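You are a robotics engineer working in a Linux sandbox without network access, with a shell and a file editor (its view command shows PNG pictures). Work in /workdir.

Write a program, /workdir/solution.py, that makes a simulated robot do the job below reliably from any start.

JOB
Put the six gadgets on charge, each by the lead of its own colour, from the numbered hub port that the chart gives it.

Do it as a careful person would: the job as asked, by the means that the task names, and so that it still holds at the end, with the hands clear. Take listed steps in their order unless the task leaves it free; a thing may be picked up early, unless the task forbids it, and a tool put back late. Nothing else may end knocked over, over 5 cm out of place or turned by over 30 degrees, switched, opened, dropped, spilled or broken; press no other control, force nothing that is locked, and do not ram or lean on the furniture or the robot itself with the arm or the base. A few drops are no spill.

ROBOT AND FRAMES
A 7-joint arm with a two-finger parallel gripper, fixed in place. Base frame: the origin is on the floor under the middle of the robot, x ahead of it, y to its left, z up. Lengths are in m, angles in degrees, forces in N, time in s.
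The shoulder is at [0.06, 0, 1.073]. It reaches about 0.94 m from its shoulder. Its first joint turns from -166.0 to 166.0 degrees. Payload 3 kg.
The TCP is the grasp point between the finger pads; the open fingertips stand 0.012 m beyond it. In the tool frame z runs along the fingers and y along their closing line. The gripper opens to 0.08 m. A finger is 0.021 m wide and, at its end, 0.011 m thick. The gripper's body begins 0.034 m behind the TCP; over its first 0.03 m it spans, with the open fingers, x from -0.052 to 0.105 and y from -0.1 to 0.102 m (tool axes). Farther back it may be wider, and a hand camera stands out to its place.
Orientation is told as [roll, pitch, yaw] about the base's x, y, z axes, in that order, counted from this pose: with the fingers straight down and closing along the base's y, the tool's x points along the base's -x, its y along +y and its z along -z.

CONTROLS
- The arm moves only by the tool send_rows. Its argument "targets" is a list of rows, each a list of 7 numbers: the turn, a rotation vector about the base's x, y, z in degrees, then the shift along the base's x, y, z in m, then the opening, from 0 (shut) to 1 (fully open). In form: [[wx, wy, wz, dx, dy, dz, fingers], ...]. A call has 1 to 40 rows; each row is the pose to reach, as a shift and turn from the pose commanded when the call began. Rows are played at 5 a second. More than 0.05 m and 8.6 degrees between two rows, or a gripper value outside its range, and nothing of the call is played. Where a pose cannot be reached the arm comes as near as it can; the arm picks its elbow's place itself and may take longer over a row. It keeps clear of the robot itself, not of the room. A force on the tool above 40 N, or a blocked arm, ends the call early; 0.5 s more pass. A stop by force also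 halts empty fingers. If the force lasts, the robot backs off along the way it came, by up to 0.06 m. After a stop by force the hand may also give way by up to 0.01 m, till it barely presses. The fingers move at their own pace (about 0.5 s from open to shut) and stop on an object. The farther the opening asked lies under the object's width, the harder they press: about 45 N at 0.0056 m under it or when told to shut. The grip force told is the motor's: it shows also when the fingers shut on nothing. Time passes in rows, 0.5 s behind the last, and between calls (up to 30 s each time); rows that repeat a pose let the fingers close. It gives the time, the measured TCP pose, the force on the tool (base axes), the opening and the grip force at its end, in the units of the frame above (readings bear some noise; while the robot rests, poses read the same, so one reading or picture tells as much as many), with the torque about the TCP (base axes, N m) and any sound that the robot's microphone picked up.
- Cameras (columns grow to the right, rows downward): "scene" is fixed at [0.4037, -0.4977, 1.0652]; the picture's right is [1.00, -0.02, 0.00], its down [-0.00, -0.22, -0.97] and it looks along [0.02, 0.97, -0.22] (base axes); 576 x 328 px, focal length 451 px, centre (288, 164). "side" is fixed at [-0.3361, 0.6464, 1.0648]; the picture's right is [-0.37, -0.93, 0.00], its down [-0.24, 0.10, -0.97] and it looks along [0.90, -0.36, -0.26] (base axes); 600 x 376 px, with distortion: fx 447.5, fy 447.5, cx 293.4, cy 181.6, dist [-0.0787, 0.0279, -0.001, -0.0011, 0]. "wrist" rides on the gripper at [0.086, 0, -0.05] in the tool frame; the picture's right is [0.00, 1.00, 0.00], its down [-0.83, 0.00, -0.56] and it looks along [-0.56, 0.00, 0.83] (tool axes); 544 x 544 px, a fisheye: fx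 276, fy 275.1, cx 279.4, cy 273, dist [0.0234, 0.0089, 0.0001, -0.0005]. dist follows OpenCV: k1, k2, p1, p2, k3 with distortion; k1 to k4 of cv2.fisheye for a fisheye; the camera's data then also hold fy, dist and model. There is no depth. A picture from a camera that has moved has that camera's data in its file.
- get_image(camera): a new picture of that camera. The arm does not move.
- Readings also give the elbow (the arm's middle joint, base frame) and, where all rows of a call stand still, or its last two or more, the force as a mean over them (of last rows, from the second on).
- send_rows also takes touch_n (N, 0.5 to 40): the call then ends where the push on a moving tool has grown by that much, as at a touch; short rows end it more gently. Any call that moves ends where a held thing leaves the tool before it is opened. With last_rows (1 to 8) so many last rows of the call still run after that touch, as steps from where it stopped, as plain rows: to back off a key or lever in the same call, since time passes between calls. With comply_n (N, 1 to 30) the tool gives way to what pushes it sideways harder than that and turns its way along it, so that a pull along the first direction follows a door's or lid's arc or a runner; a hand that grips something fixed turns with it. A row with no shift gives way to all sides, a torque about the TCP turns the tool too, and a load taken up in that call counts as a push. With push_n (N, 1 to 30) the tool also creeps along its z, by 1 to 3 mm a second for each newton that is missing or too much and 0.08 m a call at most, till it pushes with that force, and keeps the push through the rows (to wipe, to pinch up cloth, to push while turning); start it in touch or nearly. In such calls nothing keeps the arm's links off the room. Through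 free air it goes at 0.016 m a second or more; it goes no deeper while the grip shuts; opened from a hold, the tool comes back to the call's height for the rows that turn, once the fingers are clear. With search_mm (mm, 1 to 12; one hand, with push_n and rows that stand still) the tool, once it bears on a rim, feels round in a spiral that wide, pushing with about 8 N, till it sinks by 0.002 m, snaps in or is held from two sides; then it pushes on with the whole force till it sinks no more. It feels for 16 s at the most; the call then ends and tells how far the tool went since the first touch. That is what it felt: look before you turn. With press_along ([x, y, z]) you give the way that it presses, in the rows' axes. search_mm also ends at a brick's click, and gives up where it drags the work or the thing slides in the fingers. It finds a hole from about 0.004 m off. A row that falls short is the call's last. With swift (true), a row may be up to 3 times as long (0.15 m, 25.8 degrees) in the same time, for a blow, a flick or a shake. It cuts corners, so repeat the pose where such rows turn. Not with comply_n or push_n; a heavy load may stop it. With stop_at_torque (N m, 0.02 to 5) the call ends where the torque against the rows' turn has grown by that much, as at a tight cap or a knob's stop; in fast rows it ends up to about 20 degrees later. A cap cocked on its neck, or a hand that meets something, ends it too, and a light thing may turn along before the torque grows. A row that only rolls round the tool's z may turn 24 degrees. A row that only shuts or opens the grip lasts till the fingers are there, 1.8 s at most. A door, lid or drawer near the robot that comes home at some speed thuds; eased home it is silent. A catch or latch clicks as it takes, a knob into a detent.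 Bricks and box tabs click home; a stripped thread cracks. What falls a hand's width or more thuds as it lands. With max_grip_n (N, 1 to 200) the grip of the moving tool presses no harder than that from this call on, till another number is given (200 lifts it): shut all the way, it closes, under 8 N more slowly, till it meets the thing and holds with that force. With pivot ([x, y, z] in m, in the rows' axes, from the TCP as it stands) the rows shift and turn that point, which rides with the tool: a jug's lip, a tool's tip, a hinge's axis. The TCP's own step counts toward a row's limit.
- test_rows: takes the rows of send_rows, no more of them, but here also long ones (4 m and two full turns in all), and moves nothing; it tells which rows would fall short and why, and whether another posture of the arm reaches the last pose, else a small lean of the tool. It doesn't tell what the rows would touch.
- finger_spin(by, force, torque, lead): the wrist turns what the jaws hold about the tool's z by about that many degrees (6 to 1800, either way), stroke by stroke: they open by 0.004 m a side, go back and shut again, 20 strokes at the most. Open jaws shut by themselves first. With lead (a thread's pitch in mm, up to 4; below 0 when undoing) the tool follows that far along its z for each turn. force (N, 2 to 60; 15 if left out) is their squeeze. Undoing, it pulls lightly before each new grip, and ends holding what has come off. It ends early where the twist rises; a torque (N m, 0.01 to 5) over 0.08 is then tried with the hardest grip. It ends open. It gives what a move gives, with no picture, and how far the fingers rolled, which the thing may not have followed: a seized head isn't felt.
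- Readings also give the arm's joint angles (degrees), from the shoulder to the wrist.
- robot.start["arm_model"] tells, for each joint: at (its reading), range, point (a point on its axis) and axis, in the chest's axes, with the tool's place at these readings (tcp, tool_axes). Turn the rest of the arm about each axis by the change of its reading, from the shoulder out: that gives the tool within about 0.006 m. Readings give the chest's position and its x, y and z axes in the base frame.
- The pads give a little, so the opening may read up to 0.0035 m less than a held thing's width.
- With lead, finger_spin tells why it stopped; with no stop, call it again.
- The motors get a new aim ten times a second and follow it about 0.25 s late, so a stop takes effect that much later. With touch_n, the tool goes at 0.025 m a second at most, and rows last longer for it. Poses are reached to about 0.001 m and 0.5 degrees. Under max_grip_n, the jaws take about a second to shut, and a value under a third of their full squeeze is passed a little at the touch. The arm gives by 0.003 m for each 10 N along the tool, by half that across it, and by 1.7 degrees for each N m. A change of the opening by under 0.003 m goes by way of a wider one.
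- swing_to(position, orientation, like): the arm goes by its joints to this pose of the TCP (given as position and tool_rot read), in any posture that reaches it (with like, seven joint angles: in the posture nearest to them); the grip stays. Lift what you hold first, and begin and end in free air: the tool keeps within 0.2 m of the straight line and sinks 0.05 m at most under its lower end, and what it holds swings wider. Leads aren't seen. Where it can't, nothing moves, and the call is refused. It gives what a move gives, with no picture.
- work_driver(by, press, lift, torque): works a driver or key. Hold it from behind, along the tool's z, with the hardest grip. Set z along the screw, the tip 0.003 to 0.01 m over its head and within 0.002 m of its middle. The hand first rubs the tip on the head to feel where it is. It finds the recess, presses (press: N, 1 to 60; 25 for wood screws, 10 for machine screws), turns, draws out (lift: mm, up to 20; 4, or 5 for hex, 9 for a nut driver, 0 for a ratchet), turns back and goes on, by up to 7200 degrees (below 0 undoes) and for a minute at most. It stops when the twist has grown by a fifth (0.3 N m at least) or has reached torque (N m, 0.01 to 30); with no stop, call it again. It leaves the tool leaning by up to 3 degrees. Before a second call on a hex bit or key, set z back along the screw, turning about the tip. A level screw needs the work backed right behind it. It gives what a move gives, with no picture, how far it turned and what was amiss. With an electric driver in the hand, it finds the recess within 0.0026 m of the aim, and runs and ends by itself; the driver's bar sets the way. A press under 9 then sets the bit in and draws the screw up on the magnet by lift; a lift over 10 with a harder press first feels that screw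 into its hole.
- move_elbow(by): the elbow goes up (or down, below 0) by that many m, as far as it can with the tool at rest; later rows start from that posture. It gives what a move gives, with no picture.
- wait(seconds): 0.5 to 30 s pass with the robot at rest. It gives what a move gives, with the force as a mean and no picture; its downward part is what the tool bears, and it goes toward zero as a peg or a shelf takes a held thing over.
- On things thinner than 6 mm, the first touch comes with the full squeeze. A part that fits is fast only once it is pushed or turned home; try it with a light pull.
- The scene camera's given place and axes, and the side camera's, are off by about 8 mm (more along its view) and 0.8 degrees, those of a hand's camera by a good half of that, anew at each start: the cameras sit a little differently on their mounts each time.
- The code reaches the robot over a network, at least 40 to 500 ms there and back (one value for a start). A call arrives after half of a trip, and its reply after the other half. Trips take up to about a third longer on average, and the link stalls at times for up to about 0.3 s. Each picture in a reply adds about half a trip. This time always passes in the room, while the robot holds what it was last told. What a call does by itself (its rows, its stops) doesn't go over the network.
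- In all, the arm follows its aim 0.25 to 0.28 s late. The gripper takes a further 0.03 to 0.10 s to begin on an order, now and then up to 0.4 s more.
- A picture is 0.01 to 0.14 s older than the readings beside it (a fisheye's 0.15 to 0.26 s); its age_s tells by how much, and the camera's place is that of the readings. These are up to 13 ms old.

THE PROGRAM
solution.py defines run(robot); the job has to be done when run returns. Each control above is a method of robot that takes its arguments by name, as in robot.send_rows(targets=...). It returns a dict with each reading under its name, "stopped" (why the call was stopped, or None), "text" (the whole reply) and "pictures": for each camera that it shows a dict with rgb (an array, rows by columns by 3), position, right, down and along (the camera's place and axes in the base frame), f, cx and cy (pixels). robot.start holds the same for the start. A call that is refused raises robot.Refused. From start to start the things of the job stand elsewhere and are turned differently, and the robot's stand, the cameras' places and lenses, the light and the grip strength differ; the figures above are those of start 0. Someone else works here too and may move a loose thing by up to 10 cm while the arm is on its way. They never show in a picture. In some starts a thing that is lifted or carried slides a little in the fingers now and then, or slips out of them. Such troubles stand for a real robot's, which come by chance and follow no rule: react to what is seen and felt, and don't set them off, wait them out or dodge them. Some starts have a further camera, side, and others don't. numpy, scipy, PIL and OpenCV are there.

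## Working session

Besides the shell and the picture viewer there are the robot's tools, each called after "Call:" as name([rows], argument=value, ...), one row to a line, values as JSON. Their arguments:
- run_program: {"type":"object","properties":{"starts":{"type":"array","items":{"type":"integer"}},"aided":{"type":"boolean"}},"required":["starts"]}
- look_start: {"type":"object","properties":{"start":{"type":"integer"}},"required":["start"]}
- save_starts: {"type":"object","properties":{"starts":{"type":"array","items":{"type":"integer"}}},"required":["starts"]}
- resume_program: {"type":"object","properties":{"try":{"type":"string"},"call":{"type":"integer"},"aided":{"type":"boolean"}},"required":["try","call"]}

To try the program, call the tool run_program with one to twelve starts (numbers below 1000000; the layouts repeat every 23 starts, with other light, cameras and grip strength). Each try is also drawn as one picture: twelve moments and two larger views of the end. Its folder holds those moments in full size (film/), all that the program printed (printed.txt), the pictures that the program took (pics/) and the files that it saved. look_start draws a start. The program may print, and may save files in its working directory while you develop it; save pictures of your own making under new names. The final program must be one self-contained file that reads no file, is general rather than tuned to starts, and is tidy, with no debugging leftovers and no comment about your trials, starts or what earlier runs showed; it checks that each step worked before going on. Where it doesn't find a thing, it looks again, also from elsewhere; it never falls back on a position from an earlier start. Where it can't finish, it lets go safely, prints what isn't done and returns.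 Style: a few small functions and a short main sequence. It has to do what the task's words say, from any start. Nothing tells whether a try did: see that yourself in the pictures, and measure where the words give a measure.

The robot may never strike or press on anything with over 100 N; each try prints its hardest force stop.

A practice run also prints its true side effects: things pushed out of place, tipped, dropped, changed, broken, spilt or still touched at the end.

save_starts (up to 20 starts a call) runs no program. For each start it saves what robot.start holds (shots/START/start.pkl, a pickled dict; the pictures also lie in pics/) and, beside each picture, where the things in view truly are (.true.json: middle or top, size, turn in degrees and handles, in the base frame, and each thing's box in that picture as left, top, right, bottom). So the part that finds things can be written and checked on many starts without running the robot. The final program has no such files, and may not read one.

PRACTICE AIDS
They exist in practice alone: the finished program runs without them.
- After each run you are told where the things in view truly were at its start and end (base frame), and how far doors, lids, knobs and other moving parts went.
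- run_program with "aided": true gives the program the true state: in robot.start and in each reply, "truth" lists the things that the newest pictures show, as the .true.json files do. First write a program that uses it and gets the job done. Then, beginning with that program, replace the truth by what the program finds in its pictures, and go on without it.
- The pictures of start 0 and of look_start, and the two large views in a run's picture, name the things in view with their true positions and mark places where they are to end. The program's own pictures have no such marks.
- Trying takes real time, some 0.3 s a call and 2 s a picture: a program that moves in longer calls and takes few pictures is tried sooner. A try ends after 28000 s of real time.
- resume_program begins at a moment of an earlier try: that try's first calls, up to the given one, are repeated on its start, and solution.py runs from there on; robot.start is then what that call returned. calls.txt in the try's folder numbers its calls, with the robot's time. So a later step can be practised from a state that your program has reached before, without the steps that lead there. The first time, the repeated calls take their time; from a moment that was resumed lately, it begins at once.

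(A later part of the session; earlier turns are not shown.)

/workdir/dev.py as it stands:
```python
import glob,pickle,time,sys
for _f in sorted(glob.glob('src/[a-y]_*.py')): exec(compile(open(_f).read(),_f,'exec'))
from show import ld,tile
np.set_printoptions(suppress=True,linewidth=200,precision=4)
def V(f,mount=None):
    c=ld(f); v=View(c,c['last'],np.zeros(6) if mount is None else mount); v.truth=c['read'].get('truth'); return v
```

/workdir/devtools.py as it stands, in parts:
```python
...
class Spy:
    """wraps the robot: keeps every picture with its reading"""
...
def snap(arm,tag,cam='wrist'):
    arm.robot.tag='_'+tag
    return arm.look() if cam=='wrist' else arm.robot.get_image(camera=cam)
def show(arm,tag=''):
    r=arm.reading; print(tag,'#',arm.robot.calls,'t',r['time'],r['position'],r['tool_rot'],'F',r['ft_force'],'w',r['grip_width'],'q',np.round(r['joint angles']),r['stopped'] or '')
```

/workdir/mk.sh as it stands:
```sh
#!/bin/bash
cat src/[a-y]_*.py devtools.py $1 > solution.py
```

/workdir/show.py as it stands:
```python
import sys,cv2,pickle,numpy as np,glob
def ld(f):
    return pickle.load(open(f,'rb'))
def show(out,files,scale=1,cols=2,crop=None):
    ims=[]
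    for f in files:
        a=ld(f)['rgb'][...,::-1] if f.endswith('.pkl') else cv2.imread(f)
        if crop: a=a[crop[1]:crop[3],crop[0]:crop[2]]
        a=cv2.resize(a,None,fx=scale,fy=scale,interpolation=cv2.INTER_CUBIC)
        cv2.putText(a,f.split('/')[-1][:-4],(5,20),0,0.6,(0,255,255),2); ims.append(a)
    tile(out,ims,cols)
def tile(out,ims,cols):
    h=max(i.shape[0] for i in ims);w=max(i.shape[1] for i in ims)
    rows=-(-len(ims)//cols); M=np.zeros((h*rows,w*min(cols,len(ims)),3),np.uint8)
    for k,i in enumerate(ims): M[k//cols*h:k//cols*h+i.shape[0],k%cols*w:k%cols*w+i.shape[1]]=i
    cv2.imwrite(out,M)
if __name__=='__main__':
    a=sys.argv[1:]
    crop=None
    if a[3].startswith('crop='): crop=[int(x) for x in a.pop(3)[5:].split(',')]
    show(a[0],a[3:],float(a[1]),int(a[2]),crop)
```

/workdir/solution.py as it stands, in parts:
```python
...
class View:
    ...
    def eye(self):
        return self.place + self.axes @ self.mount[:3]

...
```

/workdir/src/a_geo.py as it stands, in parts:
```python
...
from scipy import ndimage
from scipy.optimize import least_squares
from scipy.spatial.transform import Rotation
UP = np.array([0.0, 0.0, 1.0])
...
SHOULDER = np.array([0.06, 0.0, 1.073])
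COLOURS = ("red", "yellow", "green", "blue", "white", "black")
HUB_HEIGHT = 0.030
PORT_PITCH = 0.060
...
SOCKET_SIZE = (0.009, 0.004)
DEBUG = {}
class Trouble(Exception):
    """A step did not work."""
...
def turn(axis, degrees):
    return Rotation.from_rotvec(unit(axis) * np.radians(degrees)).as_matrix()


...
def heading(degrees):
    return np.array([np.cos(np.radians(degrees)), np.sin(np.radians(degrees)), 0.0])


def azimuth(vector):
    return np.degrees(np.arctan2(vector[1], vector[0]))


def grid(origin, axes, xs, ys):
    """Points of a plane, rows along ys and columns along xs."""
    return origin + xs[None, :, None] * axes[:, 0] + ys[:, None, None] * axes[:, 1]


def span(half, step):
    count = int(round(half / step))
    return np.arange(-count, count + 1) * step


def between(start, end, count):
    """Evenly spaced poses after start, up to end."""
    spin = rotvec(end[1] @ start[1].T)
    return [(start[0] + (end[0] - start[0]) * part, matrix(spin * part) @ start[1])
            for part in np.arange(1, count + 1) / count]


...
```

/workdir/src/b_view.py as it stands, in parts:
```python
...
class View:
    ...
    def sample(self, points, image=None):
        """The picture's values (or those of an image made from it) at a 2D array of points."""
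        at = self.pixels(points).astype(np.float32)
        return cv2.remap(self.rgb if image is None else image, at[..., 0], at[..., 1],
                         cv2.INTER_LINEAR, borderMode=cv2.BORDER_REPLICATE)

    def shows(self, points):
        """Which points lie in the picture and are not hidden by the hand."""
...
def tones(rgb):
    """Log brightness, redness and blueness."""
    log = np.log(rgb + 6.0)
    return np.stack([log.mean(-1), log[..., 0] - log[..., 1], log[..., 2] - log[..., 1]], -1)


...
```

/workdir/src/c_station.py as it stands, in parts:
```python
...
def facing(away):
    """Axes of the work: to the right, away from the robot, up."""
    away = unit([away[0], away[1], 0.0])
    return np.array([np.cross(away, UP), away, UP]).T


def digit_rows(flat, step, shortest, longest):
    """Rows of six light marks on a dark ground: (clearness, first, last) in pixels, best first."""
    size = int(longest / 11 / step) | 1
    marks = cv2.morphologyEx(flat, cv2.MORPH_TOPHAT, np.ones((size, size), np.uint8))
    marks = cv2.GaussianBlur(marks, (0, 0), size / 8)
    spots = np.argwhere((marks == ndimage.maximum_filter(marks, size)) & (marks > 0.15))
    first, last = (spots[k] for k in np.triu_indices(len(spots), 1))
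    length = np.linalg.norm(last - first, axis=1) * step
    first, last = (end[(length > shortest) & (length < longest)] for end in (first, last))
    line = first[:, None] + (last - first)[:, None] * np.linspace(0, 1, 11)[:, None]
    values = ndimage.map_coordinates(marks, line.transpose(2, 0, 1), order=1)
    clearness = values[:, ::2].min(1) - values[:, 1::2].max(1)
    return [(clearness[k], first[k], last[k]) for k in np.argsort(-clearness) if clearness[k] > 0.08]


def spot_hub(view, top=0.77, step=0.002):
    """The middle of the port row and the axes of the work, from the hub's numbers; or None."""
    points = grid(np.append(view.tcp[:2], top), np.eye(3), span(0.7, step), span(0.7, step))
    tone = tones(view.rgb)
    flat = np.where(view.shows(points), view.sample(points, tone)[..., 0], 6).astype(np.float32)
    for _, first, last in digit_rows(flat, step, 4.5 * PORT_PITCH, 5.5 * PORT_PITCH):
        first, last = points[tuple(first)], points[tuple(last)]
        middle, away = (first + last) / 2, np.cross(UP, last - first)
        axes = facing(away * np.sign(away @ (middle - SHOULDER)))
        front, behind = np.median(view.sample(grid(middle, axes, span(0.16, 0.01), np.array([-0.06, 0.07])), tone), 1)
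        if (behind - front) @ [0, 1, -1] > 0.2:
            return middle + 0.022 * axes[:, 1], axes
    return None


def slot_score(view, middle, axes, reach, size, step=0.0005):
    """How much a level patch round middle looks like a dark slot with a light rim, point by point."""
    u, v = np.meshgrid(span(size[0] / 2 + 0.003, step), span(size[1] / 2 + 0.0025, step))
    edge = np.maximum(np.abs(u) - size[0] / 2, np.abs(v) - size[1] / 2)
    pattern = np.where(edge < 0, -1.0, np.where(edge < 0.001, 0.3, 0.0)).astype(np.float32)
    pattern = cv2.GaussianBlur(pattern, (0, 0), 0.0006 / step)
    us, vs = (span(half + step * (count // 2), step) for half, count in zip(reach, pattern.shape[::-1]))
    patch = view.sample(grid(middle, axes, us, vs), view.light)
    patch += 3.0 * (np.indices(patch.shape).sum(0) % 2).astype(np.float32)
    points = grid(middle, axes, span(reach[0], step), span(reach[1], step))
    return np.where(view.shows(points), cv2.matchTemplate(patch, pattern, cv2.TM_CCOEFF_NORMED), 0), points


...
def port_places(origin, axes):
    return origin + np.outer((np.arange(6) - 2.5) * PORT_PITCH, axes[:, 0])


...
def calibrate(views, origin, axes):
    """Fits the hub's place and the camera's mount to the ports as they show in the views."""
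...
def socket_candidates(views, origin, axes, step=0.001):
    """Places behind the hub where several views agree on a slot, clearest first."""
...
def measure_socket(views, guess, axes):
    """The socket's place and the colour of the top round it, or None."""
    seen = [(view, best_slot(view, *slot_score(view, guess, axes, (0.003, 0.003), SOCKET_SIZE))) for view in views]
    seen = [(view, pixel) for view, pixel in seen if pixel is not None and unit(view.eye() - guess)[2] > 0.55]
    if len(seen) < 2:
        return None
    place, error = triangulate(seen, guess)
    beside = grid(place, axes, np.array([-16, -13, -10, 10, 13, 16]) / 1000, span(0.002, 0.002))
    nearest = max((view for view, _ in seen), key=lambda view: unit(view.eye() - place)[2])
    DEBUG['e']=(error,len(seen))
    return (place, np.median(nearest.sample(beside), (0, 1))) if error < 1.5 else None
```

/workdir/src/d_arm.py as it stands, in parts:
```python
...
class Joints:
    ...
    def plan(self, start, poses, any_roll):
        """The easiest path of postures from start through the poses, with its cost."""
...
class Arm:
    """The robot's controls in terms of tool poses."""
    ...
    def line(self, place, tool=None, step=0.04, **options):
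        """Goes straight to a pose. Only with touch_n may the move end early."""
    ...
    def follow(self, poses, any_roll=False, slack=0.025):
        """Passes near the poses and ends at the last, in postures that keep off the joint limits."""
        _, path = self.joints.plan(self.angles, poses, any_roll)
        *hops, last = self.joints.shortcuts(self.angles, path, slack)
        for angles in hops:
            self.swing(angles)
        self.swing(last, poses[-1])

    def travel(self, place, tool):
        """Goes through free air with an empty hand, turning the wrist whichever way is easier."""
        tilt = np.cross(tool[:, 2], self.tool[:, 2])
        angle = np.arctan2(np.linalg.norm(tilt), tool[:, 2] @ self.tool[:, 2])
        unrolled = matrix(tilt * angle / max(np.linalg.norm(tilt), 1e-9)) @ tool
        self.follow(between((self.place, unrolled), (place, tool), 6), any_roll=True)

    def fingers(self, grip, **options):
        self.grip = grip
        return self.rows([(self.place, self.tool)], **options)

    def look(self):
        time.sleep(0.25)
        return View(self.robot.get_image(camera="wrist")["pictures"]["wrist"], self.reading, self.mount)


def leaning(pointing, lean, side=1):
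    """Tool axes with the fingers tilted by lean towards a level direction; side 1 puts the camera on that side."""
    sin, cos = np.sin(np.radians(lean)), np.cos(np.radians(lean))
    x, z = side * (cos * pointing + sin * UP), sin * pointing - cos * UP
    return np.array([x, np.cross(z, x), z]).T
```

View /workdir/v/a.png

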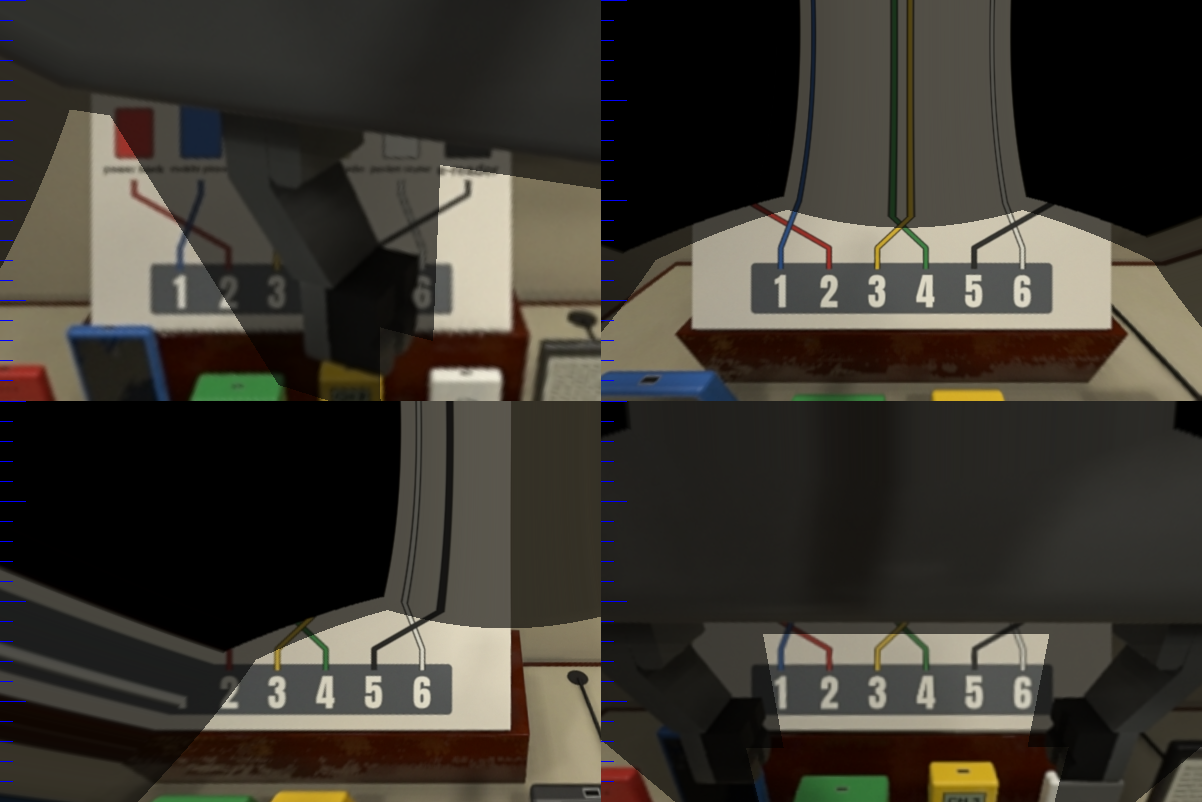

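```bash
cd /workdir; cat >> src/c_station.py <<'E'
def name_colours(samples):
    """Names six colour samples, each colour once, whatever the light: (mismatch, names)."""
    found, known = tones(np.array(samples)), tones(np.array(list(PAINT.values()), float))
    gap = ((found - found.mean(0))[:, None] - (known - known.mean(0))) * [0.6, 1, 1]
    cost = np.linalg.norm(gap, axis=-1)
    rows, columns = linear_sum_assignment(cost)
    return cost[rows, columns].max(), [list(PAINT)[column] for column in columns]


def find_sockets(views, origin, axes):
    """The socket of each gadget by its colour."""
    found = [measure_socket(views, guess, axes) for guess in socket_candidates(views, origin, axes)[:14]]
    found = [entry for entry in found if entry]
    row, kept = np.median([place @ axes[:, 1] for place, _ in found[:5]] or [0]), []
    for place, colour in found:
        if abs(place @ axes[:, 1] - row) < 0.008 and all(abs((place - other) @ axes[:, 0]) > 0.05 for other, _ in kept):
            kept.append((place, colour))
    mismatch, names = name_colours([colour for _, colour in kept[:6]]) if len(kept) >= 6 else (1, [])
    DEBUG['sock']=mismatch
    if mismatch > 0.6:
        raise Trouble("the gadgets' sockets do not all show")
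    return {name: place for name, (place, _) in zip(names, kept)}


def read_chart(views, origin, axes, step=0.001):
    """The port (0 to 5) of each colour, from the lines that end over the chart's numbers."""
    sheet, readings = axes @ turn([1, 0, 0], 60), []
    points = grid(origin + axes @ [0, 0.146, 0.1], sheet, span(0.22, step), span(0.06, step))
    for view in views:
        flat = np.where(view.shows(points), view.sample(points, tones(view.rgb))[..., 0], 6).astype(np.float32)
        for _, first, last in digit_rows(flat, step, 0.19, 0.30)[:3]:
            ends = sorted((points[tuple(first)], points[tuple(last)]), key=lambda end: end @ axes[:, 0])
            for shift in grid(0, sheet, span(0.005, 0.001), span(0.018, 0.003) + 0.034).reshape(-1, 3):
                stubs = np.linspace(*ends, 6)[None] + shift
                if view.shows(stubs).all():
                    readings.append(name_colours(view.sample(stubs)[0]))
    mismatch, names = min(readings, default=(1, []))
    DEBUG['chart']=mismatch
    if mismatch > 0.5:
        raise Trouble("the chart cannot be read")
    return {name: port for port, name in enumerate(names)}


E
python3 - <<'E'
import re
s=open('src/a_geo.py').read()
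s=s.replace('import least_squares','import least_squares, linear_sum_assignment')
s=s.replace('COLOURS = ("red", "yellow", "green", "blue", "white", "black")','PAINT = {"red": (175, 55, 52), "yellow": (225, 190, 55), "green": (62, 135, 75),\n         "blue": (55, 97, 175), "white": (216, 216, 212), "black": (58, 58, 58)}')
open('src/a_geo.py','w').write(s)
s=open('src/c_station.py').read()
s=s.replace('''    pattern = np.where(edge < 0, -1.0, np.where(edge < 0.001, 0.3, 0.0)).astype(np.float32)
    pattern = cv2.GaussianBlur(pattern, (0, 0), 0.0006 / step)
''','''    patterns = [cv2.GaussianBlur(np.select([edge < 0, edge < 0.001], [-1, rim]).astype(np.float32), (0, 0), 0.0006 / step)
                for rim in (0.3, 2.5)]
''').replace('zip(reach, pattern.shape[::-1])','zip(reach, edge.shape[::-1])').replace('''    return np.where(view.shows(points), cv2.matchTemplate(patch, pattern, cv2.TM_CCOEFF_NORMED), 0), points''','''    score = np.max([cv2.matchTemplate(patch, pattern, cv2.TM_CCOEFF_NORMED) for pattern in patterns], 0)
    return np.where(view.shows(points), score, 0), points''').replace('if error < 1.5 else','if error < 1.0 else')
s=s.replace('''    clearness = values[:, ::2].min(1) - values[:, 1::2].max(1)
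''','''    clearness = (values[..., ::2].min(-1) - values[..., 1::2].max(-1)).min(0)
''').replace('''    values = ndimage.map_coordinates(marks, line.transpose(2, 0, 1), order=1)
''','''    values = np.array([ndimage.map_coordinates(image, line.transpose(2, 0, 1), order=1)
                       for image in (marks, cv2.GaussianBlur(flat, (0, 0), size / 8))])
''')
open('src/c_station.py','w').write(s)
E
cat > t1.py <<'E'
from dev import *
for f in sorted(glob.glob('runs/008_start*/sv0.pkl')):
    v=V(f); b=spot_hub(v)
    top=.77;step=.002;points = grid(np.append(v.tcp[:2], top), np.eye(3), span(0.7, step), span(0.7, step))
    flat = np.where(v.shows(points), v.sample(points, tones(v.rgb))[..., 0], 6).astype(np.float32)
    print(f[9:16],b and b[0].round(3),[round(float(x[0]),2) for x in digit_rows(flat,step,.27,.33)][:3],end=' | ')
print()
for s in (0,3,6,20,21,22):
  O,A,m=ld(f'runs/009_start{s}/cal.pk'); vs=[V(f,m) for f in sorted(glob.glob(f'runs/009_start{s}/0*.pkl'))]
  t=time.time();print(s,read_chart([vs[6]],O,A),round(DEBUG['chart'],2),round(time.time()-t,1))
  try: S=find_sockets([vs[k] for k in (1,3,5,6,7)],O,A); print({k:((p-O)@A*1000).round().tolist() for k,p in S.items()},round(DEBUG['sock'],2))
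  except Trouble as e: print(e)
E
python3 t1.py
```

```text
start0/ [0.514 0.418 0.77 ] [0.17, 0.14, 0.1] | start1/ [0.511 0.427 0.77 ] [0.25, 0.11] | start10 [0.705 0.33  0.77 ] [0.11, 0.1] | start13 [0.523 0.429 0.77 ] [0.25, 0.18] | start16 [0.59  0.425 0.77 ] [0.23] | start2/ [0.557 0.389 0.77 ] [0.27, 0.13] | start20 [0.623 0.317 0.77 ] [0.23, 0.08] | start21 [0.661 0.422 0.77 ] [0.18, 0.14] | start22 [ 0.678 -0.162  0.77 ] [0.32] | start3/ [0.661 0.354 0.77 ] [0.17, 0.16] | start5/ [0.665 0.353 0.77 ] [0.16] | start6/ [0.552 0.529 0.77 ] [0.21, 0.19] | 
0 {'blue': 0, 'red': 1, 'yellow': 2, 'green': 3, 'black': 4, 'white': 5} 0.21 0.1
the gadgets' sockets do not all show
3 {'blue': 0, 'red': 1, 'yellow': 2, 'green': 3, 'black': 4, 'white': 5} 0.19 0.1
the gadgets' sockets do not all show
6 {'blue': 0, 'red': 1, 'yellow': 2, 'green': 3, 'black': 4, 'white': 5} 0.12 0.1
the gadgets' sockets do not all show
20 {'blue': 0, 'red': 1, 'yellow': 2, 'green': 3, 'black': 4, 'white': 5} 0.22 0.1
the gadgets' sockets do not all show
21 {'blue': 0, 'red': 1, 'yellow': 2, 'green': 3, 'black': 4, 'white': 5} 0.18 0.1
the gadgets' sockets do not all show
22 {'blue': 0, 'red': 1, 'yellow': 2, 'green': 3, 'black': 4, 'white': 5} 0.1 0.1
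{'yellow': [53.0, 65.0, 78.0], 'green': [-52.0, 65.0, 58.0], 'white': [158.0, 65.0, 73.0], 'red': [-262.0, 65.0, 78.0], 'blue': [-157.0, 65.0, 123.0], 'black': [271.0, 58.0, 43.0]} 0.39
```

```bash
cd /workdir; python3 - <<'E'
s=open('src/c_station.py').read()
s=s.replace('''    clearness = (values[..., ::2].min(-1) - values[..., 1::2].max(-1)).min(0)
''','''    clearness = values[:, ::2].min(1) - values[:, 1::2].max(1)
''').replace('''    values = np.array([ndimage.map_coordinates(image, line.transpose(2, 0, 1), order=1)
                       for image in (marks, cv2.GaussianBlur(flat, (0, 0), size / 8))])
''','''    values = ndimage.map_coordinates(marks, line.transpose(2, 0, 1), order=1)
''')
a=s.index('def spot_hub'); b=s.index('def slot_score')
s=s[:a]+'''def hub_likeness(view, origin, axes):
    """How well the picture agrees with a grey, numbered hub at origin and a wooden rack behind it."""
    us, vs = span(0.24, 0.003), span(0.08, 0.003)
    u, v = np.meshgrid(us, vs)
    expected = np.zeros(u.shape + (2,), np.float32)
    expected[v > 0.02] = (-0.6, -0.6)
    expected[(np.abs(u) < 0.187) & (np.abs(v + 0.015) < 0.03)] = (-0.8, 0.6)
    expected[(np.abs(u) < 0.18) & (np.abs(u % PORT_PITCH - 0.03) < 0.006) & (np.abs(v + 0.022) < 0.009)] = (0.3, 0.3)
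    shown = tones(view.sample(grid(origin, axes, us, vs))) @ np.float32([[1, 0], [0, -1], [0, 1]])
    return cv2.matchTemplate(shown, cv2.blur(expected, (3, 3)), cv2.TM_CCOEFF_NORMED)[0, 0]


def spot_hub(view, top=0.77, step=0.002):
    """The middle of the port row and the axes of the work, from the hub's numbers; or None."""
    points = grid(np.append(view.tcp[:2], top), np.eye(3), span(0.7, step), span(0.7, step))
    flat = np.where(view.shows(points), view.sample(points, tones(view.rgb))[..., 0], 6).astype(np.float32)
    best, found = 0.45, None
    for _, first, last in digit_rows(flat, step, 4.5 * PORT_PITCH, 5.5 * PORT_PITCH)[:12]:
        first, last = points[tuple(first)], points[tuple(last)]
        middle, away = (first + last) / 2, np.cross(UP, last - first)
        axes = facing(away * np.sign(away @ (middle - SHOULDER)))
        likeness = hub_likeness(view, middle + 0.022 * axes[:, 1], axes)
        DEBUG.setdefault('like',[]).append(round(float(likeness),2))
        if likeness > best:
            best, found = likeness, (middle + 0.022 * axes[:, 1], axes)
    return found


'''+s[b:]
open('src/c_station.py','w').write(s)
E
cat > t1.py <<'E'
from dev import *
for f in sorted(glob.glob('runs/008_start*/sv*.pkl')):
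    DEBUG['like']=[]; v=V(f); b=spot_hub(v); print(f[9:20],b and b[0].round(3),DEBUG['like'],end=' | ')
print()
ims=[]
for s in (0,3,6,20,21,22):
  O,A,m=ld(f'runs/009_start{s}/cal.pk'); vs=[V(f,m) for f in sorted(glob.glob(f'runs/009_start{s}/0*.pkl'))]
  p=O+A@[.2625,.065,.103]
  for k in (1,3,5,6):
    sc,pts=slot_score(vs[k],p,A,(.004,.004),SOCKET_SIZE)
    im=cv2.resize(np.clip(vs[k].sample(grid(p,A,span(.02,.0002),span(.01,.0002)))*1.5,0,255).astype(np.uint8)[::-1,:,::-1],None,fx=1,fy=1); cv2.putText(im,f'{sc.max():.2f}',(0,15),0,.5,(0,255,255)); ims.append(im)
tile('v/a.png',ims,4)
E
python3 t1.py
```

```text
start0/sv0. [0.514 0.418 0.77 ] [0.66, 0.26, 0.5, -0.02] | start0/sv1. None [] | start1/sv0. [0.511 0.427 0.77 ] [0.66, 0.26, 0.49, 0.26] | start1/sv1. None [] | start10/sv0 [0.661 0.364 0.77 ] [0.66, 0.27, 0.52] | start10/sv1 None [] | start13/sv0 [0.523 0.429 0.77 ] [0.68, 0.26, 0.53] | start13/sv1 None [] | start16/sv0 [0.59  0.425 0.77 ] [0.66, 0.27, -0.11, -0.08] | start16/sv1 None [] | start2/sv0. [0.557 0.389 0.77 ] [0.67, 0.26, 0.51] | start2/sv1. None [] | start20/sv0 [0.623 0.317 0.77 ] [0.65, 0.25, 0.31, 0.5] | start20/sv1 None [] | start21/sv0 [0.619 0.457 0.77 ] [0.64, 0.52, 0.26] | start21/sv1 None [] | start22/sv0 [ 0.678 -0.162  0.77 ] [0.62, 0.24] | start22/sv1 [ 0.668 -0.175  0.77 ] [0.6, 0.25] | start3/sv0. [0.619 0.387 0.77 ] [0.67, 0.25, 0.52] | start3/sv1. None [] | start5/sv0. [0.665 0.353 0.77 ] [0.64, 0.27, 0.08, 0.33] | start5/sv1. None [] | start6/sv0. [0.552 0.529 0.77 ] [0.63, 0.53, 0.25] | start6/sv1. None [] | 
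```

View /workdir/v/a.png

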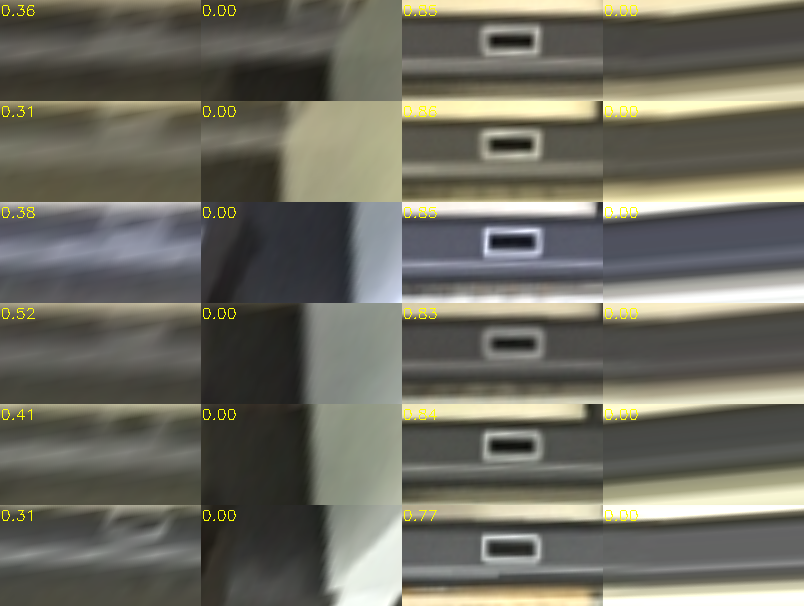

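```bash
cd /workdir; sed -i 's/best, found = 0.45, None/best, found = 0.55, None/' src/c_station.py; python3 - <<'E'
from dev import *
for f in ('runs/006_start0/e3.pkl','runs/007_start0/h1s.pkl'):
  c=ld(f)
  for t in c['read']['truth'][:6]: print(t)
E
cat runs/006_start0/solution.py | sed -n '/^def run/,$p'; tail -12 runs/006_start0/printed.txt | cut -c1-400
```

```text
{'name': 'charging lead', 'centre': [0.505, 0.425, 0.828], 'corners': [[0.534, 0.356, 0.751], [0.534, 0.356, 0.751], [0.46, 0.494, 0.806], [0.459, 0.494, 0.802]], 'top_z': 0.881}
{'name': 'hub plug', 'centre': [0.46, 0.495, 0.78], 'size': [0.016, 0.008, 0.033], 'yaw': 136.0, 'tilt': 1, 'foot_top_z': [0.764, 0.797]}
{'name': 'gadget plug', 'centre': [0.541, 0.338, 0.748], 'size': [0.013, 0.008, 0.03], 'yaw': 112.0, 'tilt': 80, 'foot_top_z': [0.739, 0.757]}
{'name': 'charging lead', 'centre': [0.146, 0.497, 0.742], 'corners': [[0.092, 0.456, 0.742], [0.234, 0.507, 0.744], [0.212, 0.554, 0.744], [0.076, 0.486, 0.742]], 'top_z': 0.744}
{'name': 'hub plug', 'centre': [0.232, 0.563, 0.744], 'size': [0.016, 0.008, 0.033], 'yaw': -67.0, 'tilt': 90, 'foot_top_z': [0.74, 0.748]}
{'name': 'gadget plug', 'centre': [0.252, 0.515, 0.744], 'size': [0.013, 0.008, 0.03], 'yaw': -67.0, 'tilt': 90, 'foot_top_z': [0.74, 0.748]}
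{'name': 'charging lead', 'centre': [0.454, 0.263, 0.845], 'corners': [[0.409, 0.232, 0.829], [0.532, 0.293, 0.747], [0.484, 0.314, 0.945], [0.398, 0.242, 0.852]], 'top_z': 0.945}
{'name': 'hub plug', 'centre': [0.492, 0.334, 0.945], 'size': [0.016, 0.008, 0.033], 'yaw': -23.0, 'tilt': 91, 'foot_top_z': [0.941, 0.95]}
{'name': 'gadget plug', 'centre': [0.546, 0.307, 0.747], 'size': [0.013, 0.008, 0.03], 'yaw': -60.0, 'tilt': 89, 'foot_top_z': [0.74, 0.754]}
{'name': 'charging lead', 'centre': [0.146, 0.497, 0.742], 'corners': [[0.092, 0.456, 0.742], [0.234, 0.507, 0.744], [0.212, 0.554, 0.744], [0.076, 0.486, 0.742]], 'top_z': 0.744}
{'name': 'hub plug', 'centre': [0.232, 0.563, 0.744], 'size': [0.016, 0.008, 0.033], 'yaw': -67.0, 'tilt': 90, 'foot_top_z': [0.74, 0.748]}
{'name': 'gadget plug', 'centre': [0.252, 0.515, 0.744], 'size': [0.013, 0.008, 0.03], 'yaw': -67.0, 'tilt': 90, 'foot_top_z': [0.74, 0.748]}
def run(robot):
    a=Arm(robot); a.g=0
    K=Kin(robot.start)
    v=rot(UP,45.2)@[1,0,0];u=np.cross(v,UP);O=np.array([.5233,.428,.74])
    p0=a.p.copy()
    for i in range(4):
        a.go(a.p+0.0005*UP,hold=3); print(a.r['position'],a.r['mean force'],a.r.get('heard'))
    c=a.snap('e0'); tr(a,c,'hub plug')
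    a.go(g=0.4,hold=4); a.show('open'); c=a.snap('e1'); tr(a,c,'hub plug')
    a.go(a.p-0.06*a.R[:,2]+0.01*UP,step=0.02,hold=2); a.show('back'); c=a.snap('e2'); tr(a,c,'hub plug'); tr(a,c,'gadget plug',[.54,.34,.75]); a.snap('e2s','scene')
    a.go(a.p-0.06*v+0.1*UP,hold=2)
    R=rot(UP,45.2)@R0; p=O-0.1*v+0.3*UP
    q,e=K.ik(p,R,[40,0,0,126,0,56,0]); swing(a,p,R,q); a.show()
    c=a.snap('e3'); a.snap('e3s','scene'); a.snap('e3d','side')
    for t in c['read']['truth'][:3]: print(t)
    robot.wait(seconds=20)
    c=a.snap('e4s','scene')
    for t in c['read']['truth'][:3]: print(t)
open t 61.1 [0.4513, 0.486, 0.7898] [0.7, -50.7, 44.9] F [0.0, 0.2, 1.1] T [0.02, -0.02, -0.01] w 0.0316 0.2 q [114.3, 65.0, -56.6, 116.3, 156.7, 27.6, -101.2] err [ 0.3 -0.2 -1. ] [ 0.03 -0.12 -0.08]
    {'name': 'hub plug', 'centre': [0.46, 0.495, 0.78], 'size': [0.016, 0.008, 0.033], 'yaw': 136.0, 'tilt': 1, 'foot_top_z': [0.764, 0.797]}
back t 63.9 [0.4178, 0.4529, 0.8401] [0.3, -51.1, 45.3] F [0.1, -0.6, -1.4] T [0.05, 0.01, -0.02] w 0.0316 0.0 q [123.9, 56.4, -62.7, 128.1, 155.4, 27.7, -103.5] err [-1.   0.   1.2] [ 0.13 -0.58  0.01]
    {'name': 'hub plug', 'centre': [0.46, 0.495, 0.78], 'size': [0.016, 0.008, 0.033], 'yaw': 136.0, 'tilt': 1, 'foot_top_z': [0.764, 0.797]}
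    {'name': 'gadget plug', 'centre': [0.541, 0.338, 0.748], 'size': [0.013, 0.008, 0.03], 'yaw': 112.0, 'tilt': 80, 'foot_top_z': [0.739, 0.757]}
 t 71.8 [0.4537, 0.3565, 1.0405] [0.0, 0.1, 45.1] F [-0.4, 0.4, 0.0] T [0.0, 0.01, 0.0] w 0.0316 0.0 q [61.2, -0.9, -18.9, 124.3, -0.4, 56.7, -2.7] err [ 0.9 -0.5  0.5] [-0.07  0.07 -0.1 ]
{'name': 'charging lead', 'centre': [0.505, 0.425, 0.828], 'corners': [[0.534, 0.356, 0.751], [0.534, 0.356, 0.751], [0.46, 0.494, 0.806], [0.459, 0.494, 0.802]], 'top_z': 0.881}
{'name': 'hub plug', 'centre': [0.46, 0.495, 0.78], 'size': [0.016, 0.008, 0.033], 'yaw': 136.0, 'tilt': 1, 'foot_top_z': [0.764, 0.797]}
{'name': 'gadget plug', 'centre': [0.541, 0.338, 0.748], 'size': [0.013, 0.008, 0.03], 'yaw': 112.0, 'tilt': 80, 'foot_top_z': [0.739, 0.757]}
{'name': 'charging lead', 'centre': [0.505, 0.425, 0.828], 'corners': [[0.534, 0.356, 0.751], [0.534, 0.356, 0.751], [0.46, 0.494, 0.806], [0.459, 0.494, 0.802]], 'top_z': 0.881}
{'name': 'hub plug', 'centre': [0.46, 0.495, 0.78], 'size': [0.016, 0.008, 0.033], 'yaw': 136.0, 'tilt': 1, 'foot_top_z': [0.764, 0.797]}
{'name': 'gadget plug', 'centre': [0.541, 0.338, 0.748], 'size': [0.013, 0.008, 0.03], 'yaw': 112.0, 'tilt': 80, 'foot_top_z': [0.739, 0.757]}
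```

```bash
cd /workdir; cat >> devtools.py <<'E'
import os as _os, builtins as _b
def print(*a,**k):
    with open('log.txt','a') as f: _b.print(*a,file=f,**k)
try: START=int(_os.getcwd().split('start')[-1])
except Exception: START=-1
TRUE_ORDER=['red','blue','green','yellow','white']
def tru(arm,name,near):
    return min([t for t in arm.robot.truth if t['name']==name],key=lambda t:np.linalg.norm(np.array(t['centre'])-near))
def tstr(t,W):
    c=(np.array(t['centre'])-W.origin)@W.axes*1000
    return f"{t['name']} {c.round()} yaw {(t['yaw']-azimuth(W.axes[:,0])+90)%180-90:.0f} tilt {t['tilt']} z {np.round((np.array(t['foot_top_z'])-.74)*1000)}"
E
cat >> src/c_station.py <<'E'
class Station:
    """Where the hub, the sockets and the table are, and which port each colour gets."""

    def __init__(self, arm):
        top, self.axes = self.search(arm)
        self.origin = top - HUB_HEIGHT * UP
        away, views = self.axes[:, 1], []
        for place, tool in [((0, -0.08, 0.25), leaning(away, 0, -1)), ((0, -0.07, 0.16), leaning(-away, 25))] + [
                ((u, -0.02, 0.21), leaning(away, 40)) for u in (0.24, 0.09, -0.09, -0.24)]:
            arm.travel(self.at(*place), tool)
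            views.append(arm.look())
        top, self.axes = calibrate(views, top, self.axes)
        self.origin, self.ports = top - HUB_HEIGHT * UP, port_places(top, self.axes)
        self.right, self.away = self.axes[:, 0], self.axes[:, 1]
        self.sockets = find_sockets(views[2:], top, self.axes)
        self.chart = read_chart(views, top, self.axes)

    @staticmethod
    def search(arm):
        for bearing in (20, -20, 60, -60, 0, 40):
            arm.travel(SHOULDER + 0.08 * UP + 0.36 * heading(bearing), leaning(heading(bearing), 0, -1))
            found = spot_hub(arm.look())
            if found:
                return found
        raise Trouble("the hub is nowhere to be seen")

    def at(self, u, v, height):
        return self.origin + self.axes @ [u, v, height]

    def local(self, points):
        return (points - self.origin) @ self.axes


E
cat > exp.py <<'E'
def run(robot):
    arm=Arm(Spy(robot)); W=Station(arm); v=W.away
    print(W.origin,azimuth(v),arm.mount,W.chart,{k:(W.local(p)*1000).round(1).tolist() for k,p in W.sockets.items()},DEBUG['sock'],DEBUG['chart'])
    _pk.dump((W.__dict__,arm.mount),open('station.pk','wb'))
    k={0:0,6:2,21:3,22:4,3:0,20:1}[START]; col=TRUE_ORDER[k]
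    T=robot.start['truth']; t=[x for x in T if x['name']=='hub plug'][k]; print(col,tstr(t,W))
    d=heading(t['yaw']+90); c=np.array(t['centre']); tcp=c+d*(0.0165-0.0095-0.017); tcp[2]=W.origin[2]+0.0165
    R=leaning(d,45)
    arm.travel(tcp+.12*UP,R); arm.grip=.4; arm.line(tcp+.04*UP,R); snap(arm,'pre')
    arm.line(tcp+.006*UP,R,step=.015); arm.line(tcp,R,step=.003,touch_n=5); show(arm,'down')
    arm.fingers(0); show(arm,'shut'); print(tstr(tru(arm,'hub plug',c),W))
    port=W.ports[W.chart[col]]; up=W.local(port)[0]; here=W.local(tcp)
    R2=leaning(v,45,-1)
    high=W.at(here[0],-.17,.34)
    arm.line(arm.place+.03*UP,step=.015)
    arm.follow(between((arm.place,arm.tool),(high,leaning(v,45)),4)); show(arm,'high')
    snap(arm,'high','scene')
    over=W.at(up,-.2,.34); best=None
    for s in (1,-1):
        poses=[(high+(over-high)*f,leaning(v,45)@turn(UP,s*180*f)) for f in np.arange(1,7)/6]
        cost=arm.joints.plan(arm.angles,poses,False)[0]; print('roll',s,cost)
        if best is None or cost<best[0]: best=cost,poses,s
    arm.follow(best[1]); show(arm,'rolled'); snap(arm,'rolled','scene'); snap(arm,'rolled')
    g=tru(arm,'gadget plug',arm.place-.25*UP); print(tstr(g,W))
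    goal=port-.0125*v+(.0265+.012)*UP
    arm.follow([(W.at(up,-.2,.29),R2),(W.at(up,-.19,.24),R2),(W.at(up,-.14,.19),R2),(W.at(up,-.07,.14),R2),(goal+.03*UP,R2)]); show(arm,'laid'); snap(arm,'laid','scene')
    arm.line(goal,R2,step=.015); snap(arm,'above'); print(tstr(tru(arm,'hub plug',port),W),W.local(arm.place))
    arm.line(goal-.026*UP,R2,step=.003,touch_n=5); show(arm,'touch'); print(W.local(arm.place),arm.reading.get('heard'))
    arm.rows([(arm.place,arm.tool)]*3,push_n=15,search_mm=4,press_along=[0,0,-1]); show(arm,'search'); print(W.local(arm.place),arm.reading['text'][-400:]);print(tstr(tru(arm,'hub plug',port),W))
    arm.fingers(.4); show(arm,'open'); print(W.local(arm.place))
    arm.line(arm.place-.05*arm.tool[:,2]+.02*UP,step=.02); snap(arm,'back','scene')
    arm.travel(W.at(up,-.19,.2),leaning(v,30)); snap(arm,'end'); snap(arm,'end','scene')
    print(tstr(tru(arm,'hub plug',port),W)); print([tstr(t,W) for t in arm.robot.truth if t['name']=='gadget plug'])
E
./mk.sh exp.py
```

```text
(no output)
```

Call:
run_program(starts=[0,6,21,22], aided=true)

```text
start 0: the program crashed; ended at 47 s after 26 calls; force stops 0; side effects: charge red usb is still touched; picture: runs/010_start0/film.png
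truly, at the start (base frame, m): charging lead middle [0.45, 0.244, 0.742]; hub plug middle [0.492, 0.332, 0.744], turned -23.0 degrees; gadget plug middle [0.54, 0.311, 0.744], turned -23.0 degrees; charging lead middle [0.146, 0.497, 0.742]; hub plug middle [0.232, 0.563, 0.744], turned -67.0 degrees; gadget plug middle [0.252, 0.515, 0.744], turned -67.0 degrees; charging lead middle [0.534, 0.105, 0.742]; hub plug middle [0.624, 0.165, 0.744], turned -70.0 degrees; gadget plug middle [0.641, 0.116, 0.744], turned -70.0 degrees; charging lead middle [0.248, 0.389, 0.742]; hub plug middle [0.333, 0.456, 0.744], turned -66.0 degrees; gadget plug middle [0.354, 0.408, 0.744], turned -66.0 degrees; charging lead middle [0.357, 0.349, 0.742]; hub plug middle [0.423, 0.435, 0.744], turned -52.0 degrees; gadget plug middle [0.455, 0.394, 0.744], turned -52.0 degrees; charging lead middle [0.451, 0.166, 0.742]
truly, at the end (base frame, m): charging lead middle [0.441, 0.248, 0.825]; hub plug middle [0.47, 0.307, 0.921], turned -30.0 degrees; gadget plug middle [0.544, 0.308, 0.747], turned -40.0 degrees; charging lead middle [0.146, 0.497, 0.742]; hub plug middle [0.232, 0.563, 0.744], turned -67.0 degrees; gadget plug middle [0.252, 0.515, 0.744], turned -67.0 degrees; charging lead middle [0.534, 0.105, 0.742]; hub plug middle [0.624, 0.165, 0.744], turned -70.0 degrees; gadget plug middle [0.641, 0.116, 0.744], turned -70.0 degrees; charging lead middle [0.248, 0.389, 0.742]; hub plug middle [0.333, 0.456, 0.744], turned -66.0 degrees; gadget plug middle [0.354, 0.408, 0.744], turned -66.0 degrees; charging lead middle [0.357, 0.349, 0.742]; hub plug middle [0.423, 0.435, 0.744], turned -52.0 degrees; gadget plug middle [0.455, 0.394, 0.744], turned -52.0 degrees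; charging lead middle [0.451, 0.166, 0.742]
Traceback (most recent call last):
  File "solution.py", line 585, in run
    arm.follow(between((arm.place,arm.tool),(high,leaning(v,45)),4)); show(arm,'high')
    ~~~~~~~~~~^^^^^^^^^^^^^^^^^^^^^^^^^^^^^^^^^^^^^^^^^^^^^^^^^^^^^^
  File "solution.py", line 510, in follow
    self.swing(angles)
    ~~~~~~~~~~^^^^^^^^
  File "solution.py", line 502, in swing
    self.note(self.robot.swing_to(position=place.tolist(), orientation=angles_xyz.tolist(), like=angles.tolist()))
              ~~~~~~~~~~~~~~~~~~~^^^^^^^^^^^^^^^^^^^^^^^^^^^^^^^^^^^^^^^^^^^^^^^^^^^^^^^^^^^^^^^^^^^^^^^^^^^^^^^^
  File "solution.py", line 545, in call
    r=f(**kw); s.calls+=1
Refused: it found no way there; nothing moved

start 6: the program ran to its end; ended at 84 s after 50 calls; force stops 0; side effects: none; picture: runs/010_start6/film.png
truly, at the start (base frame, m): charging lead middle [0.465, 0.35, 0.743]; hub plug middle [0.507, 0.458, 0.744], turned -32.0 degrees; gadget plug middle [0.535, 0.417, 0.744], turned -28.0 degrees; charging lead middle [0.302, 0.634, 0.742]; hub plug middle [0.327, 0.74, 0.744], turned -27.0 degrees; gadget plug middle [0.373, 0.715, 0.744], turned -27.0 degrees; charging lead middle [0.611, 0.194, 0.742]; hub plug middle [0.669, 0.286, 0.744], turned -46.0 degrees; gadget plug middle [0.704, 0.248, 0.744], turned -46.0 degrees; charging lead middle [0.258, 0.449, 0.742]; hub plug middle [0.319, 0.538, 0.744], turned -48.0 degrees; gadget plug middle [0.353, 0.498, 0.744], turned -48.0 degrees; charging lead middle [0.356, 0.457, 0.742]; hub plug middle [0.424, 0.544, 0.744], turned -55.0 degrees; gadget plug middle [0.453, 0.501, 0.744], turned -55.0 degrees; charging lead middle [0.485, 0.296, 0.743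]
truly, at the end (base frame, m): charging lead middle [0.465, 0.349, 0.743]; hub plug middle [0.507, 0.458, 0.744], turned -32.0 degrees; gadget plug middle [0.536, 0.417, 0.744], turned -25.0 degrees; charging lead middle [0.302, 0.634, 0.742]; hub plug middle [0.327, 0.74, 0.744], turned -27.0 degrees; gadget plug middle [0.373, 0.715, 0.744], turned -27.0 degrees; charging lead middle [0.54, 0.545, 0.794]; hub plug middle [0.579, 0.516, 0.778], turned 135.0 degrees; gadget plug middle [0.456, 0.439, 0.749], turned 3.0 degrees; charging lead middle [0.258, 0.449, 0.742]; hub plug middle [0.319, 0.538, 0.744], turned -48.0 degrees; gadget plug middle [0.353, 0.498, 0.744], turned -48.0 degrees; charging lead middle [0.356, 0.457, 0.742]; hub plug middle [0.424, 0.544, 0.744], turned -55.0 degrees; gadget plug middle [0.453, 0.501, 0.744], turned -55.0 degrees; charging lead middle [0.485, 0.296, 0.743]

start 21: the program ran to its end; ended at 69 s after 46 calls; force stops 1, the hardest at 40 N; side effects: none; picture: runs/010_start21/film.png
truly, at the start (base frame, m): charging lead middle [0.547, 0.274, 0.742]; hub plug middle [0.576, 0.378, 0.744], turned -29.0 degrees; gadget plug middle [0.621, 0.352, 0.744], turned -29.0 degrees; charging lead middle [0.293, 0.537, 0.742]; hub plug middle [0.368, 0.616, 0.744], turned -57.0 degrees; gadget plug middle [0.395, 0.572, 0.744], turned -57.0 degrees; charging lead middle [0.605, 0.064, 0.74]; hub plug middle [0.636, 0.167, 0.744], turned -31.0 degrees; gadget plug middle [0.681, 0.14, 0.744], turned -31.0 degrees; charging lead middle [0.37, 0.428, 0.742]; hub plug middle [0.432, 0.516, 0.744], turned -49.0 degrees; gadget plug middle [0.466, 0.476, 0.744], turned -49.0 degrees; charging lead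 middle [0.481, 0.359, 0.742]; hub plug middle [0.507, 0.464, 0.744], turned -28.0 degrees; gadget plug middle [0.552, 0.439, 0.744], turned -28.0 degrees; charging lead middle [0.623, 0.202, 0.742]
truly, at the end (base frame, m): charging lead middle [0.547, 0.274, 0.742]; hub plug middle [0.576, 0.378, 0.744], turned -29.0 degrees; gadget plug middle [0.621, 0.352, 0.744], turned -29.0 degrees; charging lead middle [0.293, 0.537, 0.742]; hub plug middle [0.368, 0.616, 0.744], turned -57.0 degrees; gadget plug middle [0.395, 0.572, 0.744], turned -57.0 degrees; charging lead middle [0.605, 0.064, 0.74]; hub plug middle [0.636, 0.167, 0.744], turned -31.0 degrees; gadget plug middle [0.681, 0.14, 0.744], turned -31.0 degrees; charging lead middle [0.567, 0.505, 0.788]; hub plug middle [0.608, 0.488, 0.778], turned 136.0 degrees; gadget plug middle [0.46, 0.415, 0.745], turned -39.0 degrees; charging lead middle [0.481, 0.359, 0.742]; hub plug middle [0.507, 0.464, 0.744], turned -28.0 degrees; gadget plug middle [0.552, 0.439, 0.744], turned -28.0 degrees; charging lead middle [0.623, 0.202, 0.742]

start 22: the program crashed; ended at 39 s after 28 calls; force stops 0; side effects: charge white usb is still touched; picture: runs/010_start22/film.png
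truly, at the start (base frame, m): charging lead middle [0.481, -0.226, 0.742]; hub plug middle [0.586, -0.199, 0.744], turned -89.0 degrees; gadget plug middle [0.585, -0.251, 0.744], turned -89.0 degrees; charging lead middle [0.506, 0.161, 0.742]; hub plug middle [0.608, 0.125, 0.744], turned -123.0 degrees; gadget plug middle [0.579, 0.082, 0.744], turned -123.0 degrees; charging lead middle [0.44, -0.387, 0.742]; hub plug middle [0.531, -0.327, 0.744], turned -71.0 degrees; gadget plug middle [0.547, -0.377, 0.744], turned -71.0 degrees; charging lead middle [0.412, -0.105, 0.742]; hub plug middle [0.479, -0.02, 0.744], turned -52.0 degrees; gadget plug middle [0.51, -0.061, 0.744], turned -52.0 degrees; charging lead middle [0.474, -0.091, 0.746]; hub plug middle [0.58, -0.079, 0.744], turned -98.0 degrees; gadget plug middle [0.572, -0.131, 0.744], turned -98.0 degrees; charging lead middle [0.496, -0.36, 0.747]
truly, at the end (base frame, m): charging lead middle [0.481, -0.226, 0.742]; hub plug middle [0.586, -0.199, 0.744], turned -89.0 degrees; gadget plug middle [0.585, -0.251, 0.744], turned -89.0 degrees; charging lead middle [0.506, 0.161, 0.742]; hub plug middle [0.608, 0.125, 0.744], turned -123.0 degrees; gadget plug middle [0.579, 0.082, 0.744], turned -123.0 degrees; charging lead middle [0.44, -0.387, 0.742]; hub plug middle [0.531, -0.327, 0.744], turned -71.0 degrees; gadget plug middle [0.547, -0.377, 0.744], turned -71.0 degrees; charging lead middle [0.412, -0.105, 0.742]; hub plug middle [0.479, -0.02, 0.744], turned -52.0 degrees; gadget plug middle [0.51, -0.061, 0.744], turned -52.0 degrees; charging lead middle [0.467, -0.091, 0.825]; hub plug middle [0.547, -0.079, 0.922], turned -88.0 degrees; gadget plug middle [0.571, -0.141, 0.747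], turned 167.0 degrees; charging lead middle [0.496, -0.36, 0.747]
Traceback (most recent call last):
  File "solution.py", line 585, in run
    arm.follow(between((arm.place,arm.tool),(high,leaning(v,45)),4)); show(arm,'high')
    ~~~~~~~~~~^^^^^^^^^^^^^^^^^^^^^^^^^^^^^^^^^^^^^^^^^^^^^^^^^^^^^^
  File "solution.py", line 510, in follow
    self.swing(angles)
    ~~~~~~~~~~^^^^^^^^
  File "solution.py", line 502, in swing
    self.note(self.robot.swing_to(position=place.tolist(), orientation=angles_xyz.tolist(), like=angles.tolist()))
              ~~~~~~~~~~~~~~~~~~~^^^^^^^^^^^^^^^^^^^^^^^^^^^^^^^^^^^^^^^^^^^^^^^^^^^^^^^^^^^^^^^^^^^^^^^^^^^^^^^^
  File "solution.py", line 545, in call
    r=f(**kw); s.calls+=1
Refused: it found no way there; nothing moved
```

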